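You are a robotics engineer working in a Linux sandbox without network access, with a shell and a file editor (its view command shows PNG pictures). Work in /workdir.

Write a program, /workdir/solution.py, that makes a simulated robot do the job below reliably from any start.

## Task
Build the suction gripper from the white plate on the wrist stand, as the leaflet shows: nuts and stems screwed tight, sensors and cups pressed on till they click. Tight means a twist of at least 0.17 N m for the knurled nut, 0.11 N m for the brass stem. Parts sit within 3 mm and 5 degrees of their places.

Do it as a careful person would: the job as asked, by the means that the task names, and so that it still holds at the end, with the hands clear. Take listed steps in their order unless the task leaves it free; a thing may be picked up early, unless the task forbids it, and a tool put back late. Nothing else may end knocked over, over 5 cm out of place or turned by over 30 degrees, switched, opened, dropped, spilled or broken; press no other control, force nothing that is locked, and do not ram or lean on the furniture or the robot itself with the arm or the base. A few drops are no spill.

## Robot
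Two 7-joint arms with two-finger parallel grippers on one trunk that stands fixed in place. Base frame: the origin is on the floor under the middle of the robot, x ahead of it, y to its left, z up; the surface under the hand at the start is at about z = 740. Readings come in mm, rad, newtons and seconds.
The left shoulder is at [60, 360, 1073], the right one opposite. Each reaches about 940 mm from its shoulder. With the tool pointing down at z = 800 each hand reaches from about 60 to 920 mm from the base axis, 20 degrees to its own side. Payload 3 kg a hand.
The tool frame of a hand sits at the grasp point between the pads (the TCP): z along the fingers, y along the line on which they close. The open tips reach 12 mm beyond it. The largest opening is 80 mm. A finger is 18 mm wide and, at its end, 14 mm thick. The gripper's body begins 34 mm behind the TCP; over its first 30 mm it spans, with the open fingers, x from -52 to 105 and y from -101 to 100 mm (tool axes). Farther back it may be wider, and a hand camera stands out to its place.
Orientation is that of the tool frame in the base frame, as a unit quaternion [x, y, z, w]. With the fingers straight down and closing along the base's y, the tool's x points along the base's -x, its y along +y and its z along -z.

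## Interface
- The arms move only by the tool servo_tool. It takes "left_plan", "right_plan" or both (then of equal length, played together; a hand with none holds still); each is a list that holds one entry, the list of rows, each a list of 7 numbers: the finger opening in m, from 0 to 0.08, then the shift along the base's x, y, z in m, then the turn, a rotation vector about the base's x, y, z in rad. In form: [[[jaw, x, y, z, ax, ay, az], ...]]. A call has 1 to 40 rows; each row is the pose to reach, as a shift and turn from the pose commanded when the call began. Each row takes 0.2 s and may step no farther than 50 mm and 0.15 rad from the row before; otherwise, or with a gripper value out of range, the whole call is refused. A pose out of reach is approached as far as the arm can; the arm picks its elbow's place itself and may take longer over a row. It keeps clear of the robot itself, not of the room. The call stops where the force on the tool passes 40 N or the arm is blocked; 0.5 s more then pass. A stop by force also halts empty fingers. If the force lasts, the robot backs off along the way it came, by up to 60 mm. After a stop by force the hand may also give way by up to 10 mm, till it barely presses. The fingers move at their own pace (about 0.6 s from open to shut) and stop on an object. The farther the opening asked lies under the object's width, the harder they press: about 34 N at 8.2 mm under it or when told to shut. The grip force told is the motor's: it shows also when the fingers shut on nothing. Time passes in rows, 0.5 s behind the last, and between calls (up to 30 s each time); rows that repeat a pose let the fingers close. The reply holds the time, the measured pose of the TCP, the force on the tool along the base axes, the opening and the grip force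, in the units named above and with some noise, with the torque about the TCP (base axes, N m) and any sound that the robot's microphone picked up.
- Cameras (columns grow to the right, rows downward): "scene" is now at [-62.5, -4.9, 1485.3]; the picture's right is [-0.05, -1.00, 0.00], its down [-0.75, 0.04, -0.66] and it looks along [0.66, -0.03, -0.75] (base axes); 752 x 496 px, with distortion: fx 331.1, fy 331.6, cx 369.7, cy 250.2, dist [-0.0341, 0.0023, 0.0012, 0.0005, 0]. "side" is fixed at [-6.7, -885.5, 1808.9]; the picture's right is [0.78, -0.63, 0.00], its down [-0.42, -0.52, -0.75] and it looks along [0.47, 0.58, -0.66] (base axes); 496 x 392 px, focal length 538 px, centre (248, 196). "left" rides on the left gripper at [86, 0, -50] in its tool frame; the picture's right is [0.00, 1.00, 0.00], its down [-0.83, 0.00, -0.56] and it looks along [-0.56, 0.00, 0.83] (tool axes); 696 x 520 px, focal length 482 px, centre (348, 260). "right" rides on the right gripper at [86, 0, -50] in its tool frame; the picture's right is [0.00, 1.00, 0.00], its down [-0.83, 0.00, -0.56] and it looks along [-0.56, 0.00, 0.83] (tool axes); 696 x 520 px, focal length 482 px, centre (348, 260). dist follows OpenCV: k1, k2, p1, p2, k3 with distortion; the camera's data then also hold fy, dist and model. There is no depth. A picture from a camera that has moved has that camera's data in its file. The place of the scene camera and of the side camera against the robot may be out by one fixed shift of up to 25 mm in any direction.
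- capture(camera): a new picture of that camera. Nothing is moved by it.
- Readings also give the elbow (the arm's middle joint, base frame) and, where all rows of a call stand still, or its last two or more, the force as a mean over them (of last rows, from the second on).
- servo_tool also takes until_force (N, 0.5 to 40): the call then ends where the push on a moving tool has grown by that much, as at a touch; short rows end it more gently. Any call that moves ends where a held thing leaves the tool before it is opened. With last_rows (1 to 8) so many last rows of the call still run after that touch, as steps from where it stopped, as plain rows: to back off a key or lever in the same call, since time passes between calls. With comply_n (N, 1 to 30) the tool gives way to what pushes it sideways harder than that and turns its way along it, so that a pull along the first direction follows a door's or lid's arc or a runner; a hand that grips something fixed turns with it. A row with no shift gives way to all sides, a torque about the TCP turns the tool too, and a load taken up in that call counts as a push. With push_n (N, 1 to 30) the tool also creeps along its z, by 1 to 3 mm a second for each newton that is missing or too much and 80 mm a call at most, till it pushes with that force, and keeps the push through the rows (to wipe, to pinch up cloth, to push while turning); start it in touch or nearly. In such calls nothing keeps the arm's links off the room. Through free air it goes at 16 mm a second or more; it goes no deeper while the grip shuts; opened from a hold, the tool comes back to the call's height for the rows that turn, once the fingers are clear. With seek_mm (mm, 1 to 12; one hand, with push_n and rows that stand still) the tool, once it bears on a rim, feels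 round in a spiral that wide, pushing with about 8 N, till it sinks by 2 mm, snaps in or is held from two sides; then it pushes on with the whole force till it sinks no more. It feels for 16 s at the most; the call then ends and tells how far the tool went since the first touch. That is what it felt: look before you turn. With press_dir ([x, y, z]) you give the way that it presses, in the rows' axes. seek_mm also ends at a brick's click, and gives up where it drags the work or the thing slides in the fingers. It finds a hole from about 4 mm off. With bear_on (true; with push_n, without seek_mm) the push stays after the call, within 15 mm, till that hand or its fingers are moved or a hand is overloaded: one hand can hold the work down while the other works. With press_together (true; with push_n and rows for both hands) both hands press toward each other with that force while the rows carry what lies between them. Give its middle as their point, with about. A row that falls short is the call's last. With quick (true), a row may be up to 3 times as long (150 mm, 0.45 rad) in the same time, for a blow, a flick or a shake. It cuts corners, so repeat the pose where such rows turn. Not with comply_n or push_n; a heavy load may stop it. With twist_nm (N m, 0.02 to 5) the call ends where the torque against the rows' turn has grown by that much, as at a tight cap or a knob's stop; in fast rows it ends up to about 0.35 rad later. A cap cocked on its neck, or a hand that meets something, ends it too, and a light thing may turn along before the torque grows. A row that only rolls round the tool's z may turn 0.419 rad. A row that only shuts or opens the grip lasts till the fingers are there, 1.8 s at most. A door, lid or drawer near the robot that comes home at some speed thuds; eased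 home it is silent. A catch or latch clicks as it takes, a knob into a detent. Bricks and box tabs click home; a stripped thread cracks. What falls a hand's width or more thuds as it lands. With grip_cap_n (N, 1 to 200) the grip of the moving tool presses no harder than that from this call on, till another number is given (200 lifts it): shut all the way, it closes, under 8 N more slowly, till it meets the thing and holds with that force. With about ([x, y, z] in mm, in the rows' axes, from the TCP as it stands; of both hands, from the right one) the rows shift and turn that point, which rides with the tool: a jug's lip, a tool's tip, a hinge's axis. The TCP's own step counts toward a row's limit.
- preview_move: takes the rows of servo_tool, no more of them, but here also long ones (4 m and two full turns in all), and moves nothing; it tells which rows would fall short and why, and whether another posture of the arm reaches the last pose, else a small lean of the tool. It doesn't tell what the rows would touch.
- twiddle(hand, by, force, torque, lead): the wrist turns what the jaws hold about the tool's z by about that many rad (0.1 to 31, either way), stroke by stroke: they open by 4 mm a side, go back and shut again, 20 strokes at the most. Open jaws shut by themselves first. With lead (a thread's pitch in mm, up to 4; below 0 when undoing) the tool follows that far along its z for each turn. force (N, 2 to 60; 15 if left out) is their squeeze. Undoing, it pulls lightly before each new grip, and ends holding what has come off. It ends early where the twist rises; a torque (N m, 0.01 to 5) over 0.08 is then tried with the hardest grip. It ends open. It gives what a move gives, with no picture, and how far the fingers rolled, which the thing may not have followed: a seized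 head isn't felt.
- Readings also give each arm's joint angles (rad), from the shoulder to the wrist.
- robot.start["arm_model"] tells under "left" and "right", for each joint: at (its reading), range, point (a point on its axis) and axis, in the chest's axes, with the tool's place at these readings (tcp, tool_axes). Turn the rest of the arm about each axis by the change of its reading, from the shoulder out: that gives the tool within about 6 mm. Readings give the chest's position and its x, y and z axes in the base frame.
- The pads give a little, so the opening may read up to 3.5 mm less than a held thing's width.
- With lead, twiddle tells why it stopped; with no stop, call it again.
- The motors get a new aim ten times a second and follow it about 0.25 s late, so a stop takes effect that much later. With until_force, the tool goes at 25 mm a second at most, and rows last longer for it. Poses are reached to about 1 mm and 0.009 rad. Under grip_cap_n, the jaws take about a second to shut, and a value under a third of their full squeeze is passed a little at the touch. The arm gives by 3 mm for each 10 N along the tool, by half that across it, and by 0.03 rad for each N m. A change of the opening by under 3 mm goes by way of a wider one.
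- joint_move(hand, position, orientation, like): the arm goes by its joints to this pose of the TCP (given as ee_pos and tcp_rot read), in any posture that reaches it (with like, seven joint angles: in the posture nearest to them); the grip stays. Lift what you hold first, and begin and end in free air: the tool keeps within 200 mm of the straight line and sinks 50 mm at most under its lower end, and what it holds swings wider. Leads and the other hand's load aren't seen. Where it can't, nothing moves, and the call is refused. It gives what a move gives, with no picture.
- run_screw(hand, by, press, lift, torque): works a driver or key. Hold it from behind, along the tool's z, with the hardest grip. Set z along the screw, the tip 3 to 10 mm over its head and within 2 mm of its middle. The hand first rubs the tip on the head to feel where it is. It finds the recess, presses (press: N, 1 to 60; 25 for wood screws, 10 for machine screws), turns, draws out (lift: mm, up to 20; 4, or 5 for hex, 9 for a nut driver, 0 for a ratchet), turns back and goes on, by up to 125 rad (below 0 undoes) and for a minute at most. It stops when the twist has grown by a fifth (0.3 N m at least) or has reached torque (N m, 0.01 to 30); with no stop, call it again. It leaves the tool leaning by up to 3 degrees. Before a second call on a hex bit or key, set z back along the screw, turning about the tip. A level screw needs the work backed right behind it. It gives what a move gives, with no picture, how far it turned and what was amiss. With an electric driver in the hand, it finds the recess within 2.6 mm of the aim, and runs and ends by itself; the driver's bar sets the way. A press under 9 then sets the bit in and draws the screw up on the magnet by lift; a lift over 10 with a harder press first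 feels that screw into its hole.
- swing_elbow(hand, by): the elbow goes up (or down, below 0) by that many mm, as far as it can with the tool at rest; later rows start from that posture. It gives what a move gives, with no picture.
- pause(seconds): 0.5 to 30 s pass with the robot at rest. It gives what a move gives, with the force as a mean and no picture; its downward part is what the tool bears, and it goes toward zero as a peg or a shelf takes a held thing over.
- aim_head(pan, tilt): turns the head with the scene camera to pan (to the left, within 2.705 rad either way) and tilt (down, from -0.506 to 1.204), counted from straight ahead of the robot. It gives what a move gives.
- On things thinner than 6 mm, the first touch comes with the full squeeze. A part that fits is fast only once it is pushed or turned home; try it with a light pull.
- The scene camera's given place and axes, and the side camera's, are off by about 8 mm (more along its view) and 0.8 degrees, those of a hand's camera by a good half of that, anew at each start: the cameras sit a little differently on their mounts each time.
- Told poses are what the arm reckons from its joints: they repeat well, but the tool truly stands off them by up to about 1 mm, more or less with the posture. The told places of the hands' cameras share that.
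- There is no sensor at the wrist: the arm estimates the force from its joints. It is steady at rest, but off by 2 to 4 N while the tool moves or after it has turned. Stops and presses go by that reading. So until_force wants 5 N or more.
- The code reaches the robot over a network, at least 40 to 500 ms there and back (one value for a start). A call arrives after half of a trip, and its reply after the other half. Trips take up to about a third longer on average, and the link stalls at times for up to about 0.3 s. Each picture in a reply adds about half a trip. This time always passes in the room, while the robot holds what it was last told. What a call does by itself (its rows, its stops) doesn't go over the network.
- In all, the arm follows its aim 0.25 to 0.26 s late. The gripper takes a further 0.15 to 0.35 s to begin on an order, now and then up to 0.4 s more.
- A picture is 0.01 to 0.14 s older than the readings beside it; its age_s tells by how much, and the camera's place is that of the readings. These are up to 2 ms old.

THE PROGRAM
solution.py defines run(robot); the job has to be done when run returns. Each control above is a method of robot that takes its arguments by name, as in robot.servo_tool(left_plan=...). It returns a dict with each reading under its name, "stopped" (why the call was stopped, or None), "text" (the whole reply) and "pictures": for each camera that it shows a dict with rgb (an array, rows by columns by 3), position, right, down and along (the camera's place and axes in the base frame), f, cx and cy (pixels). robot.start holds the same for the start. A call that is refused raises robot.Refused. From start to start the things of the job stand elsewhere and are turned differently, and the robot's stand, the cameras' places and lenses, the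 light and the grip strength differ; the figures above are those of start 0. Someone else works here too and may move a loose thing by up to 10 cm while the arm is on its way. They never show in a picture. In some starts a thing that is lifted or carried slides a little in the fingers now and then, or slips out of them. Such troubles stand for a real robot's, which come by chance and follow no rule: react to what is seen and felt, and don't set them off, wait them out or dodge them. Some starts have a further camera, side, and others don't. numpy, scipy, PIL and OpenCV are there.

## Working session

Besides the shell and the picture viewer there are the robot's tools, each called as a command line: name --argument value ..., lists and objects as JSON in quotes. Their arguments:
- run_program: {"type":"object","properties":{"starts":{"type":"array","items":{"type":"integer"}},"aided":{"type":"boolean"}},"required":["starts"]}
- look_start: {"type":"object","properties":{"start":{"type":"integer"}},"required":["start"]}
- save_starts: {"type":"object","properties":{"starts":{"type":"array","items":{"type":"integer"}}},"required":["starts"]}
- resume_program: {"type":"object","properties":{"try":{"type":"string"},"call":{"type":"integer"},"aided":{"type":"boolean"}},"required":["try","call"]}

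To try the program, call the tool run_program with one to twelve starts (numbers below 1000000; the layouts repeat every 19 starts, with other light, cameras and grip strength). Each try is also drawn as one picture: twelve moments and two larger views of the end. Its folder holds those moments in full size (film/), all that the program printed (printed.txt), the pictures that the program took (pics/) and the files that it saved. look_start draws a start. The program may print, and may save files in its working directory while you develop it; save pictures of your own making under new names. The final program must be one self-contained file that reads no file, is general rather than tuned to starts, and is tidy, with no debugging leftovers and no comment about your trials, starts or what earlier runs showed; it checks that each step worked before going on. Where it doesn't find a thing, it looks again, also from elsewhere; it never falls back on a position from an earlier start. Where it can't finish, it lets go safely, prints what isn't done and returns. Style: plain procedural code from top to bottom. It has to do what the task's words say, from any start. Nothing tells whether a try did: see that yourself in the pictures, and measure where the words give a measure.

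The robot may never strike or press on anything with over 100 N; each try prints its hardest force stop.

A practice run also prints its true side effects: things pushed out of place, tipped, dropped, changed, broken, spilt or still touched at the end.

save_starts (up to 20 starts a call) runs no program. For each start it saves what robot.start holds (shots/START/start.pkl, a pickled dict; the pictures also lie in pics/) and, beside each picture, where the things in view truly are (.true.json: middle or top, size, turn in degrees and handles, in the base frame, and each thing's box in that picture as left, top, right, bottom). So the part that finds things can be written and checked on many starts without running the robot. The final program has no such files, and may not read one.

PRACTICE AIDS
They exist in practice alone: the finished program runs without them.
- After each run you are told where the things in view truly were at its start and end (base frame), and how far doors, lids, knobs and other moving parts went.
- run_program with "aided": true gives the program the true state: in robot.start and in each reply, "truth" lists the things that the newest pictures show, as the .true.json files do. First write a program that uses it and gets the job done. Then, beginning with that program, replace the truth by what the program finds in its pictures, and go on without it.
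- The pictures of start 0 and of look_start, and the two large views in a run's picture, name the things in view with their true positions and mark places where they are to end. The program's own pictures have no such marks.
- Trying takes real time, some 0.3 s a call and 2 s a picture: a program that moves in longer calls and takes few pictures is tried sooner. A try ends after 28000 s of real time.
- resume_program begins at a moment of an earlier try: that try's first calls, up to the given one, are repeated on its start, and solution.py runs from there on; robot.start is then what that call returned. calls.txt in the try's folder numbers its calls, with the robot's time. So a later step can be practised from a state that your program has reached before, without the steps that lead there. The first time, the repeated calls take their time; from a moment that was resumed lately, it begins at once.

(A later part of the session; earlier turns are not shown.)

```bash
cd /workdir; cat dev/src/1_head.py dev/src/4_motion.py
```

```text
"""Builds the suction gripper on the wrist stand in the leaflet's order: spacer, plate, nuts, stems, sensors, cups.

Lengths are in mm and angles in rad, in the base frame. A thing is a dict with its kind, the place "p" of the middle
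of its foot and its axes "R". A hand's pose is (x, y, z, yaw, pitch): the fingers always close along a level line,
yaw is counted on without wrapping, and a pitch above 0 leans the hand over to the side of its camera.
"""
from itertools import product, takewhile

import cv2
import numpy as np
from scipy.ndimage import map_coordinates
from scipy.optimize import least_squares
from scipy.spatial import ConvexHull
from scipy.spatial.transform import Rotation

TABLE = 740.0
HIGH_UP = TABLE + 280
SIDE = {"left": 1, "right": -1}
OTHER = {"left": "right", "right": "left"}
UP = np.array([0.0, 0.0, 1.0])
CAMERA_IN_TOOL = np.array([86.0, 0.0, -50.0])
CAMERA_AXES_IN_TOOL = np.array([[0, 1, 0], [-0.8269, 0, -0.5623], [-0.5623, 0, 0.8269]])

# All that is known of the robot and the bench; run() fills it in.
cell = {}


class Setback(Exception):
    """A step did not work out; the bench is looked over and the step is tried again."""


# ---------------------------------------------------------------------------------------------------------------------
# The shapes of the things, each a list of convex pieces in the thing's own frame
# ---------------------------------------------------------------------------------------------------------------------

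def lathe(*profile, sides=32, x=0.0, y=0.0):
    """The corners of a round piece with the given (radius, height) profile."""
    angles = np.arange(sides) * 2 * np.pi / sides
    return np.array([[x + r * np.cos(a), y + r * np.sin(a), z] for r, z in profile for a in angles])


def slab(length, width, *heights):
    return np.array([[i * length / 2, j * width / 2, z] for i in (-1, 1) for j in (-1, 1) for z in heights])


STUDS = (-26, 26)
FLANGE_TOP, STUD_TOP = 50.0, 88.0
SHAPES = {
    "stand": [slab(140, 100, 0, 10), lathe((27, 10), (27, 38)), lathe((40, 38), (40, FLANGE_TOP))]
             + [lathe((3.9, FLANGE_TOP), (3.9, STUD_TOP - 1), (3, STUD_TOP), x=x) for x in STUDS],
    "leaflet": [np.vstack([slab(420, 193, 0), slab(420, 4, 265)])],
    "holder": [slab(160, 104, 0, 17)],
    "rest": [slab(200, 14, 0, 4)] + [slab(12, 70, 0, 12) + [x, 0, 0] for x in (-104, 104)],
    "spacer": [np.vstack([slab(90, 48, 1.5, 16.5), slab(87.5, 45.5, 0, 18)])],
    "plate": [slab(380, 56, 0, 8)],
    "nut": [lathe((11.2, 0), (12, 1), (12, 13), (11.2, 14))],
    "stem": [lathe((4.2, 0), (4.9, 1), (4.9, 7)), lathe((10.9, 7), (10.9, 24), sides=6),
             lathe((4.5, 24), (4.5, 32), (3.3, 34))],
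    "sensor": [lathe((5.2, 0), (6, 1), (6, 10.5)), lathe((8, 10.5), (8, 34)), lathe((7.5, 34), (7.5, 44), (6.7, 45))],
    "cup": [lathe((10.5, 0), (10.5, 12)), lathe((10.5, 12), (17.5, 16), (17.5, 18), (11, 22)),
            lathe((11, 22), (19, 29), (19, 30))],
}
HOLES = {
    "spacer": [lathe((4.8, 18), x=x) for x in STUDS],
    "plate": [lathe((r, 8), x=side * x) for x, r in ((26, 4.75), (85, 5.65), (125, 6.65), (165, 5.65))
              for side in (-1, 1)],
}
SCREWS = [lathe((6, 10), (5.3, 16), x=x, y=y) for x in (-56, 56) for y in (-36, 36)]
# What marks an empty seat, in the frame of the part that is to sit there: the stud or the hole's rim.
SEAT_MARKS = {"nut": [([lathe((3.9, 1), (3.9, 11), (3, 12))], "rgb")], "stem": [([lathe((5.65, 7))], "dark")],
              "sensor": [([lathe((6.65, 10.5))], "dark")]}
COLOUR = {"leaflet": "not green", "rest": "black", "spacer": "blue", "nut": "black", "stem": "brass",
          "sensor": "orange", "cup": "black"}
# Where along the plate the small parts go.
SEATS = {"nut": STUDS, "stem": (-165, -85, 85, 165), "sensor": (-125, 125), "cup": (-165, -85, 85, 165)}
STEPS = [("spacer", 0), ("plate", 0)] + [(kind, offset) for kind in SEATS for offset in SEATS[kind]]
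# For each part: the height over its foot at which it is held and its width there; then the height over the bench of
# its foot when it is home, and how far over that it meets its seat and has entered it.
GRIP_HEIGHT = {"spacer": 15, "plate": 9, "nut": 15, "stem": 22, "sensor": 32, "cup": 25}
LYING_GRIP = {"nut": 7, "stem": 17, "sensor": 33, "cup": 23}
WIDTH = {"spacer": 48, "plate": 56, "nut": 24, "stem": 21, "sensor": 16, "cup": 37}
HOME = {"spacer": 50, "plate": 68, "nut": 76, "stem": 69, "sensor": 65.5, "cup": 92}
MEETS = {"spacer": 38, "plate": 20, "nut": 12, "stem": 7, "sensor": 10.5, "cup": 11}
ENTERED = {"spacer": 2, "plate": 2, "nut": 10, "stem": 5.3, "sensor": 9.3, "cup": 9.7}
# The twist in N m that counts as tight, and the turns that it takes at least to get there.
TIGHT = {"nut": 0.17, "stem": 0.11}
TURNS = {"nut": 6.6, "stem": 3.0}
LEAD = 1.25
# The ways in which a small part can rest: the tilt of its axis and the height of its foot.
RESTS = {"nut": [(0, 0), (np.pi / 2, 11.5)], "stem": [(0, 0), (np.pi / 2, 9.5)], "sensor": [(0, 0), (np.pi / 2, 8)],
         "cup": [(0, 0), (np.pi, 30), (1.45, 15.3), (1.16, 9.6)]}


def turned(yaw, tilt=0.0):
    """Axes that are tilted about y and then turned about z."""
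    c, s, ct, st = np.cos(yaw), np.sin(yaw), np.cos(tilt), np.sin(tilt)
    return np.array([[c * ct, -s, c * st], [s * ct, c, s * st], [-st, 0, ct]])


def make(kind, place, axes):
    return {"kind": kind, "p": np.array(place, float), "R": axes, "fitted": False, "moves": 0}


def placed(thing, points):
    return np.asarray(points, float) @ thing["R"].T + thing["p"]


def seen_from(frame, thing):
    """The thing in the frame's own axes."""
    return dict(thing, p=(thing["p"] - frame["p"]) @ frame["R"], R=frame["R"].T @ thing["R"])


def carried_by(frame, thing):
    return dict(thing, p=placed(frame, thing["p"]), R=frame["R"] @ thing["R"])


def heading(thing):
    return np.arctan2(-thing["R"][0, 1], thing["R"][1, 1])


def tilt_of(thing):
    return np.arccos(np.clip(thing["R"][2, 2], -1, 1))


def upright(thing):
    return tilt_of(thing) < 0.12


def height_of(kind):
    return SHAPES[kind][-1][:, 2].max()


def middle(thing):
    return placed(thing, UP * height_of(thing["kind"]) / 2)


def things_of(*kinds):
    return [thing for thing in cell["things"] if thing["kind"] in kinds]


def loose(*kinds):
    return [thing for thing in things_of(*kinds) if not thing["fitted"]]


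def others(thing):
    return [other for other in cell["things"] if other is not thing]


def missing():
    return [kind for kind in SHAPES if len(things_of(kind)) < len(SEATS.get(kind, [0]))]


def the(kind):
    if not things_of(kind):
        raise Setback(f"the {kind} is not to be seen")
    return things_of(kind)[0]


def wrapped(angle, period=2 * np.pi):
    return (angle + period / 2) % period - period / 2


def span(vector):
    return np.linalg.norm(vector, axis=-1)


# ---------------------------------------------------------------------------------------------------------------------
# Room and reach
# ---------------------------------------------------------------------------------------------------------------------

def skin(pieces, step):
    """Points all over the pieces' faces, about a step apart."""
    points = []
    for corners in (piece[face] for piece in pieces for face in ConvexHull(piece).simplices):
        count = int(span(corners - np.roll(corners, 1, axis=0)).max() / step) + 1
        points += [np.array([i, j, count - i - j]) @ corners / count
                   for i in range(count + 1) for j in range(count + 1 - i)]
    points = np.array(points)
    points = points[np.argsort(-span(points))]
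    return points[np.unique(np.round(points / step), axis=0, return_index=True)[1]]


SKIN = {kind: skin(pieces, {"leaflet": 14, "holder": 8, "plate": 7}.get(kind, 5)) for kind, pieces in SHAPES.items()}
# Boxes in the tool frame round the gripper's body, the block on its back, the camera with its arm, and the wrist.
# They reach far back, so a pose that is clear can also be left along the fingers.
HAND_BOXES = [[(low, -half_width, -290), (high, half_width, front)] for low, high, half_width, front in (
    (-25, 25, 101, -34), (-52, 0, 21, -35), (68, 96, 21, -40), (0, 109, 21, -54), (-33, 33, 101, -65),
    (-54, 54, 101, -95))]


def obstacles(things, near=None):
    points = np.vstack([np.zeros(3)] + [placed(thing, SKIN[thing["kind"]]) for thing in things])
    return points if near is None else points[span(points - near[:3]) < 330]


def tool_at(pose):
    return make("tool", pose[:3], turned(pose[3], np.pi - pose[4]))


def backed(pose, distance, aside=0.0):
    """The pose drawn back along the fingers and shifted away from the camera's side."""
    return np.append(placed(tool_at(pose), [-aside, 0, -distance]), pose[3:])


def raised(pose, height):
    return pose + [0, 0, height, 0, 0]


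def lowest(pitch, floor=TABLE):
    """The least height of the tool with the fingertips over the floor and the block on its back over the bench."""
    sine, cosine = np.sin(pitch), np.cos(pitch)
    return 2.2 + max(floor + 12 * cosine + 9 * abs(sine), TABLE - 52 * sine - 35 * cosine)


def clearance(pose, opening, points, load=None):
    """The gap between the hand with its load and the points; 0 where the hand would touch the bench."""
    pad, tip, root = opening / 2 + np.array([0, 14, 27])
    boxes = [[(-9, -tip, -8), (9, -pad, 12)], [(-9, pad, -8), (9, tip, 12)], [(-12, -root, -34), (12, root, -8)],
             *HAND_BOXES]
    frame = tool_at(pose)
    if pose[2] + (np.array(boxes) * frame["R"][2]).min(axis=1).sum(axis=1).min() < TABLE + 1.5:
        return 0.0
    if load:
        corners = placed(load, SKIN[load["kind"]])
        boxes.append([corners.min(axis=0), corners.max(axis=0)])
    local = (points - frame["p"]) @ frame["R"]
    return min(span(local - np.clip(local, low, high)).min(initial=99) for low, high in boxes)


def shoulder(hand):
    return np.add(cell["robot"].start["chest position"], cell["arms"][hand]["point"][0])


def bearing(hand, place):
    way = place[:3] - shoulder(hand)
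    return np.arctan2(way[1], way[0])


def winding(hand, pose):
    """About how far the last joint stands from the middle of its range."""
    return pose[3] - bearing(hand, pose) - SIDE[hand] * np.mean(cell["arms"][hand]["range"][6])


def strain(hand, pose):
    """A rough cost for coming near the arm's limits at this pose; inf beyond them."""
    fingers = tool_at(pose)["R"][:, 2]
    flange = pose[:3] - 207 * fingers - shoulder(hand)
    stretch = np.hypot(flange @ fingers, span(np.cross(flange, fingers)) - 88)
    outward = fingers @ turned(bearing(hand, pose))[:, 0]
    crossing = span((flange + shoulder(hand) - shoulder(OTHER[hand]))[:2]) < 290
    if crossing or not 230 < stretch < 705 or abs(winding(hand, pose)) > 2.72 or outward > 0.15 + stretch / 900:
        return np.inf
    return max(stretch - 640, 0) / 6 + 8 * max(abs(winding(hand, pose)) - 1.9, 0) + 10 * max(outward - 0.2, 0)


# ---------------------------------------------------------------------------------------------------------------------
# Moving the arms
# ---------------------------------------------------------------------------------------------------------------------

def reading(hand, name):
    return np.array(cell["reply"][f"{hand}_{name}"], float)


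def tool_of(hand):
    return make("tool", reading(hand, "ee_pos"), Rotation.from_quat(reading(hand, "tcp_rot")).as_matrix())


def pose_of(hand):
    aim = cell["aim"][hand]
    rough = bearing(hand, aim["p"]) + SIDE[hand] * reading(hand, "joint angles")[6]
    return np.append(aim["p"], [rough + wrapped(heading(aim) - rough), np.arctan2(-aim["R"][2, 0], -aim["R"][2, 2])])


def rows_to(hand, poses):
    aim = cell["aim"][hand]
    return [np.append(pose[:3] - aim["p"], Rotation.from_matrix(tool_at(pose)["R"] @ aim["R"].T).as_rotvec())
            for pose in poses]


def as_plan(hand, rows):
    return {f"{hand}_plan": [[[cell["jaw"][hand] / 1000] + (np.array(row) / [1000, 1000, 1000, 1, 1, 1]).tolist()
                              for row in rows]]}


def send(hand, rows, **options):
    """Plays rows of shifts and turns, and keeps track of the commanded pose from which the next ones count."""
    cell["reply"] = cell["robot"].servo_tool(**as_plan(hand, rows), **options)
    cell["heard"] += " ".join(line for line in cell["reply"]["text"].splitlines() if line.startswith("heard"))
    aim, now = cell["aim"][hand], tool_of(hand)
    shift = aim["p"] + rows[-1][:3] - now["p"]
    turn = (Rotation.from_rotvec(rows[-1][3:]) * Rotation.from_matrix(aim["R"] @ now["R"].T)).as_rotvec()
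    trust = 0.7 if span(shift) < 1.8 and span(turn) < 0.02 and not cell["reply"]["stopped"] else 0.0
    axes = Rotation.from_rotvec(trust * turn).as_matrix() @ now["R"]
    cell["aim"][hand] = make("tool", now["p"] + trust * shift, axes)
    trace("send", hand, len(rows), options, now["p"], "off", shift, round(span(turn), 3), "F", reading(hand, "wrist_force"), "Tz", reading(hand, "ft_torque")[2], "open", reading(hand, "opening"), reading(hand, "grasp_force"), "q", np.round(reading(hand, "joint angles")[[0, 1, 2, 4, 6]], 1), extra())  # DEV
    if cell["load"] and hand == cell["hand"] and reading(hand, "opening") < 4:
        kind, cell["load"] = cell["load"]["kind"], None
        raise Setback(f"the {kind} has slipped out of the fingers")
    if not {"until_force", "push_n", "twist_nm"} & set(options):
        if cell["reply"]["stopped"] and (cell["load"] or "left the tool" not in cell["reply"]["stopped"]):
            raise Setback(f"the {hand} arm was stopped: {cell['reply']['stopped']}")
        if (span(shift) > 6 or span(turn) > 0.06) and now["p"][2] + shift[2] < HIGH_UP:
            raise Setback(f"the {hand} arm fell short")


def between(corners, shift, turn):
    """Poses along the lines between the corners, no more than a shift and a turn apart; each corner comes twice."""
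    poses = []
    for start, end in zip(corners, corners[1:]):
        count = np.ceil(max(span((end - start)[:3]) / shift, span((end - start)[3:]) / turn) - 0.01)
        if count > 0:
            poses += list(np.linspace(start, end, int(count) + 1)[1:]) + [end]
    return poses or [corners[-1]]


def move(hand, *corners, pace=45, **options):
    poses = between([pose_of(hand), *corners], pace, 0.135)
    while poses:
        turns = np.cumsum(span(np.diff(np.array([pose_of(hand)] + poses)[:, 3:], axis=0)))
        count = min(np.searchsorted(turns, 3.0), 40)
        send(hand, rows_to(hand, poses[:count]), **options)
        poses = [] if cell["reply"]["stopped"] else poses[count:]


def set_jaw(hand, opening, rows=1, **options):
    cell["jaw"][hand] = float(opening)
    send(hand, np.zeros((rows, 6)), **options)


def roll(hand, angle, step=0.41, **options):
    """Turns the upright hand clockwise as seen from above, sinking as a thread would."""
    angles = np.linspace(0, angle, int(abs(angle) / step) + 2)[1:]
    send(hand, np.outer(angles, [0, 0, -LEAD / (2 * np.pi), 0, 0, -1]), **options)


def route(start, goal, opening, things, load=None):
    """The corners of the lowest way up, across and down that keeps well clear of the things."""
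    points = obstacles(things)
    for z in np.arange(max(start[2], goal[2]), 1200, 20):
        ends = [raised(start, z - start[2]), raised(goal, z - goal[2])]
        if all(clearance(pose, opening, points, load) > 16 for pose in between(ends, 20, 0.12)):
            return ends + [goal]
    raise Setback("there is no clear way")


def can_reach(hand, *corners):
    rows = rows_to(hand, between([pose_of(hand), *corners], 400, 0.9))
    try:
        text = cell["robot"].preview_move(**as_plan(hand, rows))["text"]  # DEV
        trace("preview", hand, corners[-1], len(rows), text[:300])  # DEV
        return "every row is in reach" in text  # DEV
        return "every row is in reach" in cell["robot"].preview_move(**as_plan(hand, rows))["text"]
    except cell["robot"].Refused:
        trace("preview refused", sys.exc_info()[1])  # DEV
        return False


def park(hand):
    goal = np.array([380.0, 560 * SIDE[hand], TABLE + 300, 0, 0])
    if span(pose_of(hand) - goal) > 10:
        move(hand, *route(pose_of(hand), goal, cell["jaw"][hand], cell["things"]))


def unwind(hand):
    """Brings back the arm's plain posture once its shoulder joints have wound far against each other."""
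    if abs(reading(hand, "joint angles")[2]) > 1.0:
        park(hand)
        like = np.array(cell["arms"][hand]["at"]) * [0, 1, 0, 1, 0, 1, 0]
        like[[0, 6]] = -SIDE[hand] * bearing(hand, pose_of(hand))
        cell["reply"] = cell["robot"].joint_move(hand=hand, position=reading(hand, "ee_pos").tolist(),
                                                 orientation=reading(hand, "tcp_rot").tolist(), like=like.tolist())
        cell["aim"][hand] = tool_of(hand)
        trace("UNWOUND", hand, like, reading(hand, "joint angles"), extra())  # DEV


def work_with(hand):
    """Gets the other arm out of the way."""
    park(OTHER[hand])
    cell["hand"] = hand


def travel(hand, goal, pace=45):
    work_with(hand)
    move(hand, *route(pose_of(hand), goal, max(cell["jaw"][hand], reading(hand, "opening")), cell["things"],
                      cell["load"]), pace=pace)


def look(hand):
    """A view from the hand's camera, whose told place is brought in line with the told pose of the tool."""
    picture = cell["robot"].capture(camera=hand)["pictures"][hand]
    offsets = cell["offsets"][hand]
    offsets.append(picture["position"] - placed(tool_of(hand), CAMERA_IN_TOOL))
    return make_view(hand, dict(picture, position=picture["position"] - np.median(offsets[-5:], axis=0)))


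def look_from(hand, pose):
    travel(hand, pose)
    return look(hand)


def look_closely(hand, pose, above=0.0):
    """Two views, a steep and a slanting one, of the place where the fingers would be at this pose."""
    points, views = obstacles(cell["things"]), []
    work_with(hand)
    unwind(hand)
    for distance, aside in ((110, 40), (50, 0)):
        spots = [backed(pose, distance + above + more, shift) for more in range(0, 200, 15) for shift in (aside, 0)]
        spots = (spot for spot in spots
                 if strain(hand, spot) < np.inf and clearance(spot, cell["jaw"][hand], points) > 17
                 and (strain(hand, spot) == 0 or can_reach(hand, *route(pose_of(hand), spot, 80, cell["things"]))))
        views.append(look_from(hand, next(spots, backed(pose, distance + above))))
    return views
```

```bash
cd /workdir; cat dev/src/6_handling.py
```

```text
# ---------------------------------------------------------------------------------------------------------------------
# Picking up and putting down
# ---------------------------------------------------------------------------------------------------------------------

ROOM_NEEDED = (4.5, 8)


def opening_for(kind):
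    return WIDTH[kind] + (12.0 if kind in SEATS else 22.0)


def seat_of(kind, offset=0.0):
    """The part as it is to sit, at this offset along the plate."""
    base = ([thing for thing in things_of("plate") if thing["fitted"] and kind in SEATS] + [the("stand")])[0]
    axes = turned(heading(base))
    return make(kind, [*(base["p"] + offset * axes[:, 0])[:2], TABLE + HOME[kind]], axes)


def built_before(kind):
    """What may be on the stand by the time that a part of this kind is fetched."""
    last = max(index for index, step in enumerate(STEPS) if step[0] == kind)
    return [seat_of(*step) for step in STEPS[:last]]


def grasps_of(thing, onward, fine=False):
    """Poses that hold the thing, with their costs. Onward ones take it straight to its seat, or upright if it lies."""
    kind = thing["kind"]
    floor = placed(thing, SKIN[kind])[:, 2].min() - (height_of("rest") if kind == "plate" else 0)
    if abs(thing["R"][2, 2]) > 0.9:
        turns, spot = np.arange(-36, 37, 1 if kind in SEATS else 12) * np.pi / 12, placed(thing, UP * GRIP_HEIGHT[kind])
        spot[2] = max(spot[2], middle(thing)[2])
    elif kind in SEATS:
        turns, spot = np.arange(-3, 4, 2 if onward else 1) * np.pi, placed(thing, UP * LYING_GRIP[kind])
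    else:
        return
    if onward or kind == "plate":
        pitches = [0] if tilt_of(thing) < 0.5 else [0.44]
    else:
        pitches = np.arange(-8, 5, 1 if fine else 2) * 0.11
    shifts = [(0, 0, 0)]
    if kind in HOLES:
        shifts = list(product([0], (0, -4, 4, -8, 8), (0, -6) if fine and kind == "spacer" else [0]))
    elif fine:
        shifts = list(product((0, -4, 4), (0, -3, 3), (0, -3)))
    for turn, pitch in product(turns, pitches):
        tool = tool_at([*spot, heading(thing) + turn, pitch])
        lack = max(lowest(pitch, max(floor, TABLE)) - spot[2], 0)
        off_flats = abs(wrapped(turn, np.pi / 3)) > 0.1 and kind == "stem"
        for shift in shifts:
            yield (np.append(placed(tool, shift - UP * lack / np.cos(pitch)), [heading(thing) + turn, pitch]),
                   14 * abs(pitch) + 9 * off_flats + 2 * span(shift))


def ways_to_hold(things, hands, onward, more=(), least=2.5, fine=False):
    """(hand, thing, grasp) for the grasps that have room and are in reach, the best first."""
    ways = []
    for thing in things:
        points = obstacles(others(thing) + list(more), thing["p"])
        for grasp, cost in grasps_of(thing, onward, fine):
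            able = [hand for hand in hands if strain(hand, grasp) < np.inf]
            gap = clearance(grasp, opening_for(thing["kind"]), points) if able else 0
            for hand in able if gap > least else []:
                effort = strain(hand, grasp) + abs(grasp[3] - bearing(hand, grasp)) + 3 * (hand != cell["hand"])
                ways.append((cost + effort + 100 / min(gap, 16) - 8 * just_inspected(hand, thing, grasp),
                             (hand, thing, grasp)))
    return [way for _, way in sorted(ways, key=lambda pair: pair[0])]


def has_room(thing, points, gap):
    return any(clearance(grasp, opening_for(thing["kind"]), points) > gap for grasp, _ in grasps_of(thing, True))


def just_inspected(hand, thing, grasp):
    last_hand, last_thing, last_grasp = cell["inspected"]
    return hand == last_hand and thing is last_thing and span((grasp - last_grasp)[3:]) < 0.6


def held_by(tool, thing):
    """The thing in the tool frame once the fingers have pushed it into their middle."""
    load = seen_from(tool, thing)
    return dict(load, p=load["p"] * [1, 0, 1])


def pose_for(load, place, yaw, pitch):
    """The pose that sets the load down with its middle over the place and its lowest point on it."""
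    hanging = carried_by(tool_at([0, 0, 0, yaw, pitch]), load)
    corner = placed(hanging, np.vstack(SHAPES[load["kind"]]))[:, 2].min()
    return np.append(place - [*middle(hanging)[:2], corner], [yaw, pitch])


def tipping_pitch(load):
    """The pitch that stands the load up; a nut on edge or a cup on its lip is only leaned over till it topples."""
    pitch = np.arctan2(-load["R"][0, 2], -load["R"][2, 2])
    return -0.7 if load["kind"] == "nut" or abs(pitch) > 1.3 else pitch


def free_places(things, room):
    """Places on the bench with this much room, each with a merit for more room and for keeping off the edge."""
    taken = 1 - cell["bench"]
    for thing in things:
        taken |= footprint(thing, SHAPES[thing["kind"]])
        if thing["kind"] in HOLES and thing["p"][2] < TABLE + 30:
            taken |= footprint(thing, [slab(10, 110, 0)])
    places = np.array([[x, y, TABLE] for x in range(400, 760, 18) for y in range(-540, 541, 18)])
    rooms, edges = (sample(cv2.distanceTransform(free, cv2.DIST_L2, 5) * CHART_STEP, on_chart(places))
                    for free in (1 - taken, cell["bench"]))
    return list(zip(places[rooms > room], (np.minimum(rooms, 65) / 4 + np.minimum(edges, 150) / 12)[rooms > room]))


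def ledges(things):
    """Free places on the holder and on the plate, with their merits; beside them a hand that lies over has room."""
    spots = {"holder": [(-68, 0), (68, 0)] + [(x, y) for x in (-28, 28) for y in (-40, 40)],
             "plate": [(side * x, y) for side in (-1, 1) for x in (58, 105, 145, 180) for y in (-17, 17)]}
    places = [(placed(thing, [x, y, height_of(thing["kind"])]), 0 if thing["fitted"] else 15)
              for thing in things for x, y in spots.get(thing["kind"], [])]
    return [(place, merit) for place, merit in places
            if all(span(place - thing["p"]) > 40 for thing in things if thing["kind"] in SEATS)]


def ways_to_put(hand, load, start, pitch, takers, things):
    """Poses that put the load down where one of the takers can pick it up onward, the best first."""
    kind, tipping = load["kind"], abs(pitch - start[4]) > 0.5
    future, yaws = things + built_before(kind), start[3] + np.arange(-9, 10) * np.pi / 6
    if kind == "plate":
        places = [(placed(the("rest"), [0, y, height_of("rest")]), -0.75 * abs(y)) for y in range(-27, 28, 3)]
        yaws = [start[3] + wrapped(heading(the("rest")) - start[3], np.pi)]
    else:
        places = free_places(future, span(SKIN[kind][:, :2]).max() + 27) + (ledges(things) if pitch < -0.9 else [])
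    options = []
    for place, merit in places:
        ease = [strain(taker, np.append(place + 20 * UP, [bearing(taker, place), 0])) for taker in takers]
        for yaw in yaws if min(ease) < np.inf else []:
            pose = np.append(place + 25 * UP, [yaw, pitch])
            effort = strain(hand, pose) + abs(yaw - start[3]) + 2 * tipping * abs(winding(hand, pose))
            if effort < np.inf:
                options.append((effort + np.minimum(ease, 30).sum() + span(place - start[:3]) / 60 - merit, place, yaw))
    now, later = obstacles(things), obstacles(things if tipping else future)
    needed = ROOM_NEEDED[0] if kind == "plate" or tipping else ROOM_NEEDED[1] + 2
    for _, place, yaw in sorted(options, key=lambda option: option[0]):
        pose = pose_for(load, place, yaw, pitch)
        pose[2] = np.clip(lowest(pitch), pose[2], pose[2] + (1 if tipping and pitch < -0.9 else 10))
        if clearance(pose, opening_for(kind), now) > needed - 1 \
                and any(min(strain(taker, grasp) for taker in takers) < np.inf
                        and clearance(grasp, opening_for(kind), later) > needed + 0.3
                        for grasp, _ in grasps_of(carried_by(tool_at(pose), load), True)):
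            yield pose


def path_over(start, goal, things, load=None):
    """The corners from a pose in free air to just over the goal and down to it."""
    return route(start, raised(goal, 40) if load else backed(goal, 60), 60, things, load) + [goal]


def pick_up(hand, thing, grasp):
    kind = thing["kind"]
    cell["inspected"] = (None, None, None)
    if span((pose_of(hand) - grasp)[3:]) > 0.05:
        travel(hand, backed(grasp, 55))
    move(hand, backed(grasp, 36))
    move(hand, grasp, until_force=12)
    if span(tool_of(hand)["p"] - grasp[:3]) > 2.5:
        raise Setback(f"the fingers did not get round the {kind}")
    load = held_by(tool_of(hand), thing)
    set_jaw(hand, 0, grip_cap_n=200)
    trace("GRASP", hand, brief(thing), grasp, "load", load["p"], "opening", reading(hand, "opening"))  # DEV
    if not WIDTH[kind] - 7 < reading(hand, "opening") < WIDTH[kind] + 3:
        raise Setback(f"the fingers did not close on the {kind}")
    cell["things"], cell["load"] = others(thing), load
    move(hand, *([raised(grasp, 3)] if grasp[4] else []), backed(grasp, 55), pace=25)


def check_load(hand):
    """Measures how the load sits in the fingers; returns whether it is still about as it was picked up."""
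    load, tool = cell["load"], tool_of(hand)
    kind = load["kind"]
    view = look(hand)
    view["floor"] = len(view["light"]) - 2
    features = [([piece], "rgb") for piece in HOLES.get(kind, [])] + [(SHAPES[kind], "rgb")]
    slide, turn = (0.05, 0) if kind in HOLES else (0.3, 0.1 if kind == "stem" else 0.01)
    slack = [slide, 1, 3, 0.002, 0.004, turn]
    held, share = fit([view], carried_by(tool, load), features, slack, (5, 3, 1.5, 0.8), turned(heading(tool)))
    cell["load"] = seen_from(tool, held)
    trace("LOAD", kind, load["p"], "->", cell["load"]["p"], "share", round(share, 2))  # DEV
    return span((cell["load"]["p"] - load["p"]) * [1, 1, 0.4]) < 2.5 and share > 0.35


def let_go(hand, opening, distance=55):
    """Opens the fingers and draws them back; what is left of a push makes that way shorter."""
    cell["load"] = None
    set_jaw(hand, np.clip(reading(hand, "opening") + 8 * (cell["jaw"][hand] == 0), opening, 80))
    move(hand, backed(pose_of(hand), distance), pace=30, until_force=30)


def release(hand):
    """Lets go of the load where it rests and keeps its new place."""
    thing = carried_by(tool_of(hand), cell["load"])
    if tilt_of(thing) < 0.5:
        levels = supports(thing["p"]) + [TABLE + height_of("rest")] * (thing["kind"] == "plate")
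        level = min(levels, key=lambda z: abs(z - thing["p"][2]))
        thing.update(p=np.append(thing["p"][:2], level), R=turned(heading(thing)))
    trace("PUT", hand, brief(thing), pose_of(hand))  # DEV
    cell["things"].append(dict(thing, moves=thing["moves"] + 1))
    let_go(hand, opening_for(thing["kind"]))


def put_down(hand, pose):
    travel(hand, raised(pose, 30))
    check_load(hand)
    move(hand, raised(pose, 12))
    move(hand, raised(pose, -1), pace=3, until_force=7)
    release(hand)


def set_down(hand):
    """Puts the load on a free place nearby or, failing that, on what is under it."""
    start, load = pose_of(hand), cell["load"]
    for pose in unlike(ways_to_put(hand, load, start, start[4], [hand], cell["things"]), 10):
        if can_reach(hand, *path_over(start, pose, cell["things"], load)):
            return put_down(hand, pose)
    move(hand, raised(start, lowest(start[4]) - start[2]), until_force=7)
    let_go(hand, opening_for(load["kind"]))


def plan_shift(things, takers):
    """A way to move one of the things to where a taker can go on with it: (hand, thing, grasp, pose to put it)."""
    lying = [thing for thing in things if tilt_of(thing) > 0.5]
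    for tipping, fine in ((True, False), (False, False), (False, True)):
        ways = ways_to_hold(lying if tipping else things, SIDE, tipping, least=2 if fine else 4, fine=fine)
        for hand, thing, grasp in ways[:30 if fine else 10]:
            work_with(hand)
            there = path_over(pose_of(hand), grasp, cell["things"])
            if not can_reach(hand, *there):
                continue
            load, clear = held_by(tool_at(grasp), thing), backed(grasp, 55)
            puts = ways_to_put(hand, load, grasp, tipping_pitch(load) if tipping else grasp[4], takers, others(thing))
            useful = (pose for pose in puts if tipping or thing["kind"] == "plate" or span(pose - grasp) > 40)
            for pose in unlike(useful, 12):
                if can_reach(hand, *there[:-1], *path_over(clear, pose, others(thing), load)):
                    return hand, thing, grasp, pose
    return None


def unlike(poses, count):
    """The first few poses that differ clearly from those before them."""
    tried = []
    for pose in poses:
        if all(span((pose - other) / [120, 120, 120, 0.4, 0.4]) > 1 for other in tried):
            yield pose
            tried.append(pose)
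            if len(tried) == count:
                return


def pinches(thing):
    """(merit, grasp, opening) for the low, slanting grasps that catch at least the near edge of a part."""
    body, points = placed(thing, SKIN[thing["kind"]]), obstacles(others(thing), thing["p"])
    yaws = heading(the("stand")) + np.arange(48) * np.pi / 24
    for yaw, pitch, margin in product(yaws, np.linspace(-0.6, -1.23, 10), (8, 20)):
        level = body @ turned(yaw)
        centre, opening = (level.min(axis=0) + level.max(axis=0)) / 2, np.ptp(level[:, 1]) + margin
        height = lowest(pitch, max(body[:, 2].min(), TABLE))
        nearing = (np.array([*(turned(yaw) @ (centre + [short, 0, 0]))[:2], height, yaw, pitch])
                   for short in range(30, -1, -2) if opening < 80)
        for grasp in list(takewhile(lambda pose: clearance(pose, opening, points) > 1, nearing))[-1:]:
            local = (body - grasp[:3]) @ tool_at(grasp)["R"]
            caught = np.mean((abs(local[:, 0]) < 9) & (local[:, 2] < 12))
            if caught > 0.02:
                yield 150 * min(caught, 0.3) + margin / 4, grasp, opening


def draw_out(thing):
    """Draws a small part that no proper grasp reaches into the open; returns whether there was a way."""
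    ways = []
    for (merit, grasp, opening), hand in product(pinches(thing), SIDE):
        grasp = grasp + [0, 0, 0, wrapped(winding(hand, grasp)) - winding(hand, grasp), 0]
        if strain(hand, grasp) < np.inf:
            ways.append((strain(hand, grasp) - merit + 3 * (hand != cell["hand"]), hand, grasp, opening))
    for _, hand, grasp, opening in sorted(ways, key=lambda way: way[0])[:40]:
        work_with(hand)
        if can_reach(hand, *path_over(pose_of(hand), grasp, cell["things"])):
            trace("DRAW OUT", hand, brief(thing), grasp, opening, _)  # DEV
            cell["jaw"][hand] = opening
            travel(hand, backed(grasp, 60))
            move(hand, grasp, pace=10, until_force=12)
            set_jaw(hand, 0, grip_cap_n=7)
            cell["things"], cell["load"] = others(thing), held_by(tool_of(hand), thing)
            move(hand, backed(grasp, 100), pace=12)
            set_down(hand)
            return True
    return False


def overlap(thing, points):
    """How many of the points lie inside the box round the thing."""
    local, corners = (points - thing["p"]) @ thing["R"], SKIN[thing["kind"]]
    return ((local > corners.min(axis=0)) & (local < corners.max(axis=0))).all(axis=1).sum()


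def strokes(spacer, points):
    """(start, shift) for the shut fingers: across the top of a spacer on edge, or else from on it into the open."""
    top = np.append(middle(spacer)[:2], placed(spacer, SKIN["spacer"])[:, 2].max() + 12)
    if tilt_of(spacer) > 1:
        for across in np.outer([1, -1], spacer["R"][:, 2] * [1, 1, 0]):
            yield top - 8 * UP - 32 * across, 45 * across
        return
    for distance, angle in product(range(30, 171, 20), np.arange(24) * np.pi / 12):
        way = distance * turned(angle)[:, 0]
        flat = make("spacer", [*(top + way)[:2], TABLE], turned(heading(spacer)))
        passed = [overlap(dict(spacer, p=spacer["p"] + share * way), points) for share in np.linspace(0, 1, 9)]
        if max(passed) <= passed[0] and not overlap(flat, points) and has_room(flat, points, ROOM_NEEDED[1]):
            for along in (0, -25, 25):
                yield top + along * flat["R"][:, 0], way


def nudge(spacer):
    """Tips over or slides free a spacer that cannot be gripped as it lies; returns whether there was a way."""
    points = obstacles(others(spacer), spacer["p"])
    for start, way in strokes(spacer, points):
        for pitch, hand, turn in product((0, 0.15, 0.3, 0.5), SIDE, sorted(np.arange(-6, 7) / 4, key=abs)):
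            first = np.append(start, [bearing(hand, start) + turn, pitch])
            last = first + [*way, 0, 0]
            if all(strain(hand, pose) < 10 and clearance(pose, 0, points) > 4 for pose in np.linspace(first, last, 9)):
                trace("NUDGE", hand, brief(spacer), first, last)  # DEV
                cell["jaw"][hand] = 0.0
                travel(hand, raised(first, 30))
                move(hand, first, pace=5, until_force=8)
                if tilt_of(spacer) > 1:
                    move(hand, last, pace=5, until_force=15)
                else:
                    send(hand, np.zeros((10, 6)), push_n=8, press_dir=[0, 0, -1])
                    move(hand, pose_of(hand) + last - first, pace=5, push_n=8, press_dir=[0, 0, -1])
                let_go(hand, 0)
                survey()
                return True
    return False


def end_grasps(hand, plate, points):
    """Deep grasps on this hand's end of the plate, the one with the most room first."""
    outward, yaw = SIDE[hand] * np.sign(plate["R"][1, 0]), -SIDE[hand] * np.pi / 2
    spots = [np.maximum(placed(plate, [outward * x, 0, 0]), [-np.inf, -np.inf, lowest(0)]) for x in range(125, 176, 10)]
    grasps = [np.append(spot, [yaw + wrapped(heading(plate) - yaw, np.pi), 0]) for spot in spots]
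    grasps = [grasp for grasp in grasps if strain(hand, grasp) < np.inf]
    gaps = [min(clearance(grasp, opening, points) for opening in (WIDTH["plate"], opening_for("plate")))
            for grasp in grasps]
    return [grasps[index] for index in np.argsort(gaps)[::-1] if gaps[index] > 2]


def move_both(pivot, corners, pace, force):
    """Shifts and turns both hands as one about the pivot, till they meet that force."""
    rows = [[*step[:3], 0, 0, step[3]] for step in between(np.array([np.zeros(5), *corners]), pace, 0.06)]
    send("left", rows, **as_plan("right", rows), about=(pivot - tool_of("right")["p"]).tolist(), until_force=force)
    cell["aim"]["right"] = tool_of("right")


def lay_back(plate):
    """Lifts a plate whose middle no hand can get at by both its ends, and lays it on its rest."""
    rest, points, opening = the("rest"), obstacles(others(plate) + built_before("plate")), opening_for("plate")
    goals = [make("plate", placed(rest, [0, y, height_of("rest")]), rest["R"]) for y in (0, -9, 9, -18, 18, -27, 27)]
    goals = [goal for goal in goals if has_room(goal, points, ROOM_NEEDED[0] + 0.3)]
    grasps = {hand: end_grasps(hand, plate, points) for hand in SIDE}
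    trace("LAY BACK", brief(plate), [brief(goal) for goal in goals[:1]], [g[:1] for g in grasps.values()])  # DEV
    if not goals or not all(grasps.values()):
        return
    park(cell["hand"])
    try:
        for hand in SIDE:
            cell["jaw"][hand] = opening
            move(hand, *route(pose_of(hand), raised(grasps[hand][0], 40), opening, cell["things"]))
            move(hand, grasps[hand][0], until_force=12)
        for hand in SIDE:
            set_jaw(hand, 0, grip_cap_n=20)
            if abs(reading(hand, "opening") - WIDTH["plate"]) > 4:
                raise Setback("the fingers did not close on the end of the plate")
        lift = np.array([0, 0, 25 if plate["p"][0] < the("stand")["p"][0] else STUD_TOP + 20, 0, 0])
        across = [*(goals[0]["p"] - plate["p"])[:2], 0, wrapped(heading(rest) - heading(plate), np.pi), 0]
        move_both(plate["p"], [lift, lift + across], 15, 25)
        move_both(goals[0]["p"], [-lift], 3, 8)
        cell["things"] = others(plate) + goals[:1]
    finally:
        for hand in SIDE:
            set_jaw(hand, opening)
        for hand in SIDE:
            let_go(hand, opening)


def shift(things, takers):
    """One move toward getting one of the things free, upright and to a taker; returns whether there was one."""
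    near = [other for other in loose(*SEATS) if other["moves"] < 2
            and 0 < min(span(other["p"] - thing["p"]) for thing in things) < 130]
    things = [thing for thing in things if thing["moves"] < 6]
    plan = plan_shift(things, takers)
    if not plan and any(nudge(thing) for thing in things if thing["kind"] == "spacer"):
        return True
    plan = plan or plan_shift(near, SIDE)
    trace("PLAN", plan and (plan[0], brief(plan[1]), plan[2], plan[3]))  # DEV
    if not plan:
        return any(draw_out(thing) for thing in things
                   if thing["kind"] in SEATS and not (upright(thing) and ways_to_hold([thing], SIDE, True)))
    if just_inspected(*plan[:3]):
        pick_up(*plan[:3])
        put_down(plan[0], plan[3])
    else:
        inspect(*plan[:3])
    return True


def is_awkward(thing):
    """Whether a part lies, stands on something, or could no longer be picked up when its turn comes."""
    small = thing["kind"] in SEATS
    return (not upright(thing) or small and thing["p"][2] > TABLE + 5
            or not ways_to_hold([thing], SIDE, True, built_before(thing["kind"]), ROOM_NEEDED[small]))


def make_room():
    """Stands up what lies, and moves the parts that could no longer be picked up once the plate is on."""
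    for plate in loose("plate"):
        if not has_room(plate, obstacles(things_of("stand", "spacer", "rest", "holder")), 2.5):
            lay_back(plate)
    for _ in range(60):
        awkward = list(filter(is_awkward, loose("plate", *SEATS)))
        trace("AWKWARD", *[brief(thing) for thing in awkward])  # DEV
        if not awkward or not shift(awkward, SIDE):
            return


def fetch(hand, kind):
    """Ends with a part of this kind upright in this hand."""
    for _ in range(14):
        if not loose(kind):
            raise Setback(f"no loose {kind} is to be seen")
        ways = ways_to_hold(filter(upright, loose(kind)), [hand], True)[:12]
        if ways:
            work_with(hand)
        way = next((way for way in ways if can_reach(hand, *path_over(pose_of(hand), way[2], cell["things"]))), None)
        if way and just_inspected(*way):
            return pick_up(*way)
        if way:
            inspect(*way)
        elif not shift(loose(kind), [hand]):
            break
    raise Setback(f"no {kind} can be picked up")
```

```bash
cd /workdir; cat dev/src/5_stock.py
```

```text
# ---------------------------------------------------------------------------------------------------------------------
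# Keeping track of the bench
# ---------------------------------------------------------------------------------------------------------------------

# Places (x, y, yaw) from which the left hand surveys the bench, in two rounds; the right hand mirrors them.
SURVEYS = ([(445, 420, 0), (595, 420, 0), (750, 420, 0), (740, 150, 0), (595, 150, 0), (445, 150, 0)],
           [(450, 560, -0.9), (700, 580, -1.5), (760, 330, -1.8), (680, 60, -1.8), (560, 250, -1.0), (400, 30, -0.3)])


def calibrate(hand, plate):
    """Finds the camera's true seat by looking at the plate's holes with the hand turned three ways."""
    place = plate["p"] + [0, 55 * SIDE[hand], 0]
    views = [look_from(hand, np.append(place + height * UP, [bearing(hand, place) + SIDE[hand] * turn, 0]))
             for turn, height in ((0, 180), (1.5, 150), (0, 115), (-1.65, 150))]
    mount, error = solve_mount(views, plate)
    trace("MOUNT", hand, mount[:3], np.degrees(mount[3:]), error)  # DEV
    if error > 0.9:
        raise Setback(f"the {hand} camera's pictures of the plate do not agree")
    cell["mount"][hand] = mount


def find_things(views, kinds):
    """Adds the large things that are not known. A dropped plate may lie off its rest, and a spacer on the studs."""
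    for kind in [kind for kind in kinds if not things_of(kind)]:
        astray = kind in HOLES and bool(things_of("rest"))
        levels = ([height_of("rest"), 0] if kind == "plate" else [0, STUD_TOP])[:1 + astray]
        found = [thing for thing in (find_large(views, kind, TABLE + level) for level in levels) if thing]
        if found:
            best = max(found, key=lambda thing: thing["score"])
            cell["things"].append(as_it_lies(views, best) if astray else best)


def look_under_plate(hand):
    """Low views from the front of this hand's half of the plate, once that is on the stand."""
    places = [placed(plate, [x, 0, 0]) for plate in things_of("plate") for x in (-170, -60, 60, 170)
              if plate["fitted"] and x * plate["R"][1, 0] * SIDE[hand] > 0]
    return [look_from(hand, np.append(place + [-140, 0, 92], [0, 0.35])) for place in places]


def survey():
    """Forgets where the loose things were and finds them anew, from other places too if one is missing."""
    views = []
    for places in SURVEYS:
        for hand in sorted(SIDE, key=lambda name: name != cell["hand"]):
            cell["jaw"][hand] = 80.0
            unwind(hand)
            views += [look_from(hand, np.array([x, y * SIDE[hand], TABLE + 360, yaw * SIDE[hand], -0.21]))
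                      for x, y, yaw in places]
            views += look_under_plate(hand) if places is SURVEYS[0] else []
        if not things_of("rest"):
            cell["bench"], cell["things"] = find_bench(views), []
            find_things(views, ("plate", "holder", "stand", "leaflet"))
            if not things_of("plate"):
                continue
            for hand in sorted(SIDE, key=lambda name: name != cell["hand"]):
                if not cell["mount"][hand].any():
                    calibrate(hand, the("plate"))
            views = [mounted(view, cell["mount"][view["hand"]]) for view in views]
        cell["things"] = [thing for thing in cell["things"] if thing["fitted"]]
        find_things(views, ("plate", "holder", "stand", "leaflet", "spacer"))
        if not things_of("rest"):
            cell["things"].append(make("rest", [*the("plate")["p"][:2], TABLE], the("plate")["R"]))
        else:
            the("rest").update(find_large(views, "rest") or {})
        for thing in things_of("stand", "leaflet", "rest"):
            thing["fitted"] = True
        find_small(views)
        for kind, seats in SEATS.items():
            for spare in sorted(things_of(kind), key=lambda thing: -thing["fitted"] or -thing["score"])[len(seats):]:
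                trace("EXTRA", brief(spare))  # DEV
                cell["things"] = others(spare)
        trace("SURVEY", *[brief(thing) for thing in cell["things"]])  # DEV
        if not missing():
            return


def gone(views, thing):
    """Whether the views show bare bench where the thing should be."""
    pieces, shares = coloured(thing["kind"])[0][0], []
    for view in views:
        if ((placed(thing, np.vstack(pieces)) - view["eye"]) @ view["axes"][2]).min() > 30:
            inside = 1 - grown(1 - silhouette(view, thing, pieces), 3 * pixels_per_mm(view, thing["p"]))
            green = layer(view, "green")[inside[:int(view["floor"])] > 0]
            if len(green) > 50 * pixels_per_mm(view, thing["p"]) ** 2:
                shares.append(green.mean())
    return min(shares, default=0) > 0.6


def inspect(hand, thing, grasp):
    """Looks closely at a thing that is about to be picked up and corrects what is known of it."""
    kind = thing["kind"]
    cell["jaw"][hand] = opening_for(kind)
    views = look_closely(hand, grasp)
    cell["things"] = others(thing)
    if kind in SEATS:
        spot = placed(thing, np.vstack(coloured(kind)[0][0]).mean(axis=0))
        found = settled(views, thing, (5, 3, 1.5))
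        if found["score"] < 0.55 or tilt_of(found) > 0.5:
            again = explain(views, views[0], project(views[0], spot), [kind])
            found = dict(again, moves=thing["moves"]) if again and again["score"] > found["score"] else found
        found = settled(views, found, (1.5, 1), give=0.3)
        if found["score"] < 0.7 and span(obstacles(cell["things"]) - middle(found)).min() < 25:
            leaning = settled(views, found, (4, 3, 2, 1.5, 1), give=4, lean=0.3)
            trace("  leaning", brief(leaning), "flat", brief(found))  # DEV
            found = leaning if leaning["score"] > found["score"] + 0.12 else found
    else:
        found = as_it_lies(views, thing)
    latest, share = fit(views[-1:], found, features_of(found), [5, 5, 0, 0, 0, 0], (4, 2, 1))
    trace("INSPECT", hand, brief(thing), "->", brief(found), "last view", round(share, 2), latest["p"] - found["p"])  # DEV
    if share < 0.22 or span(latest["p"] - found["p"]) > 2.5 or kind in SEATS and found["score"] < 0.35:
        raise Setback(f"the {kind} is no longer where it was")
    for other in loose(*SHAPES):
        if span(other["p"] - thing["p"]) < 200 and gone(views, other):
            trace("GONE", brief(other))  # DEV
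            raise Setback(f"the {other['kind']} next to the {kind} is no longer where it was")
    cell["things"].append(found)
    cell["inspected"] = (hand, found, grasp)
```

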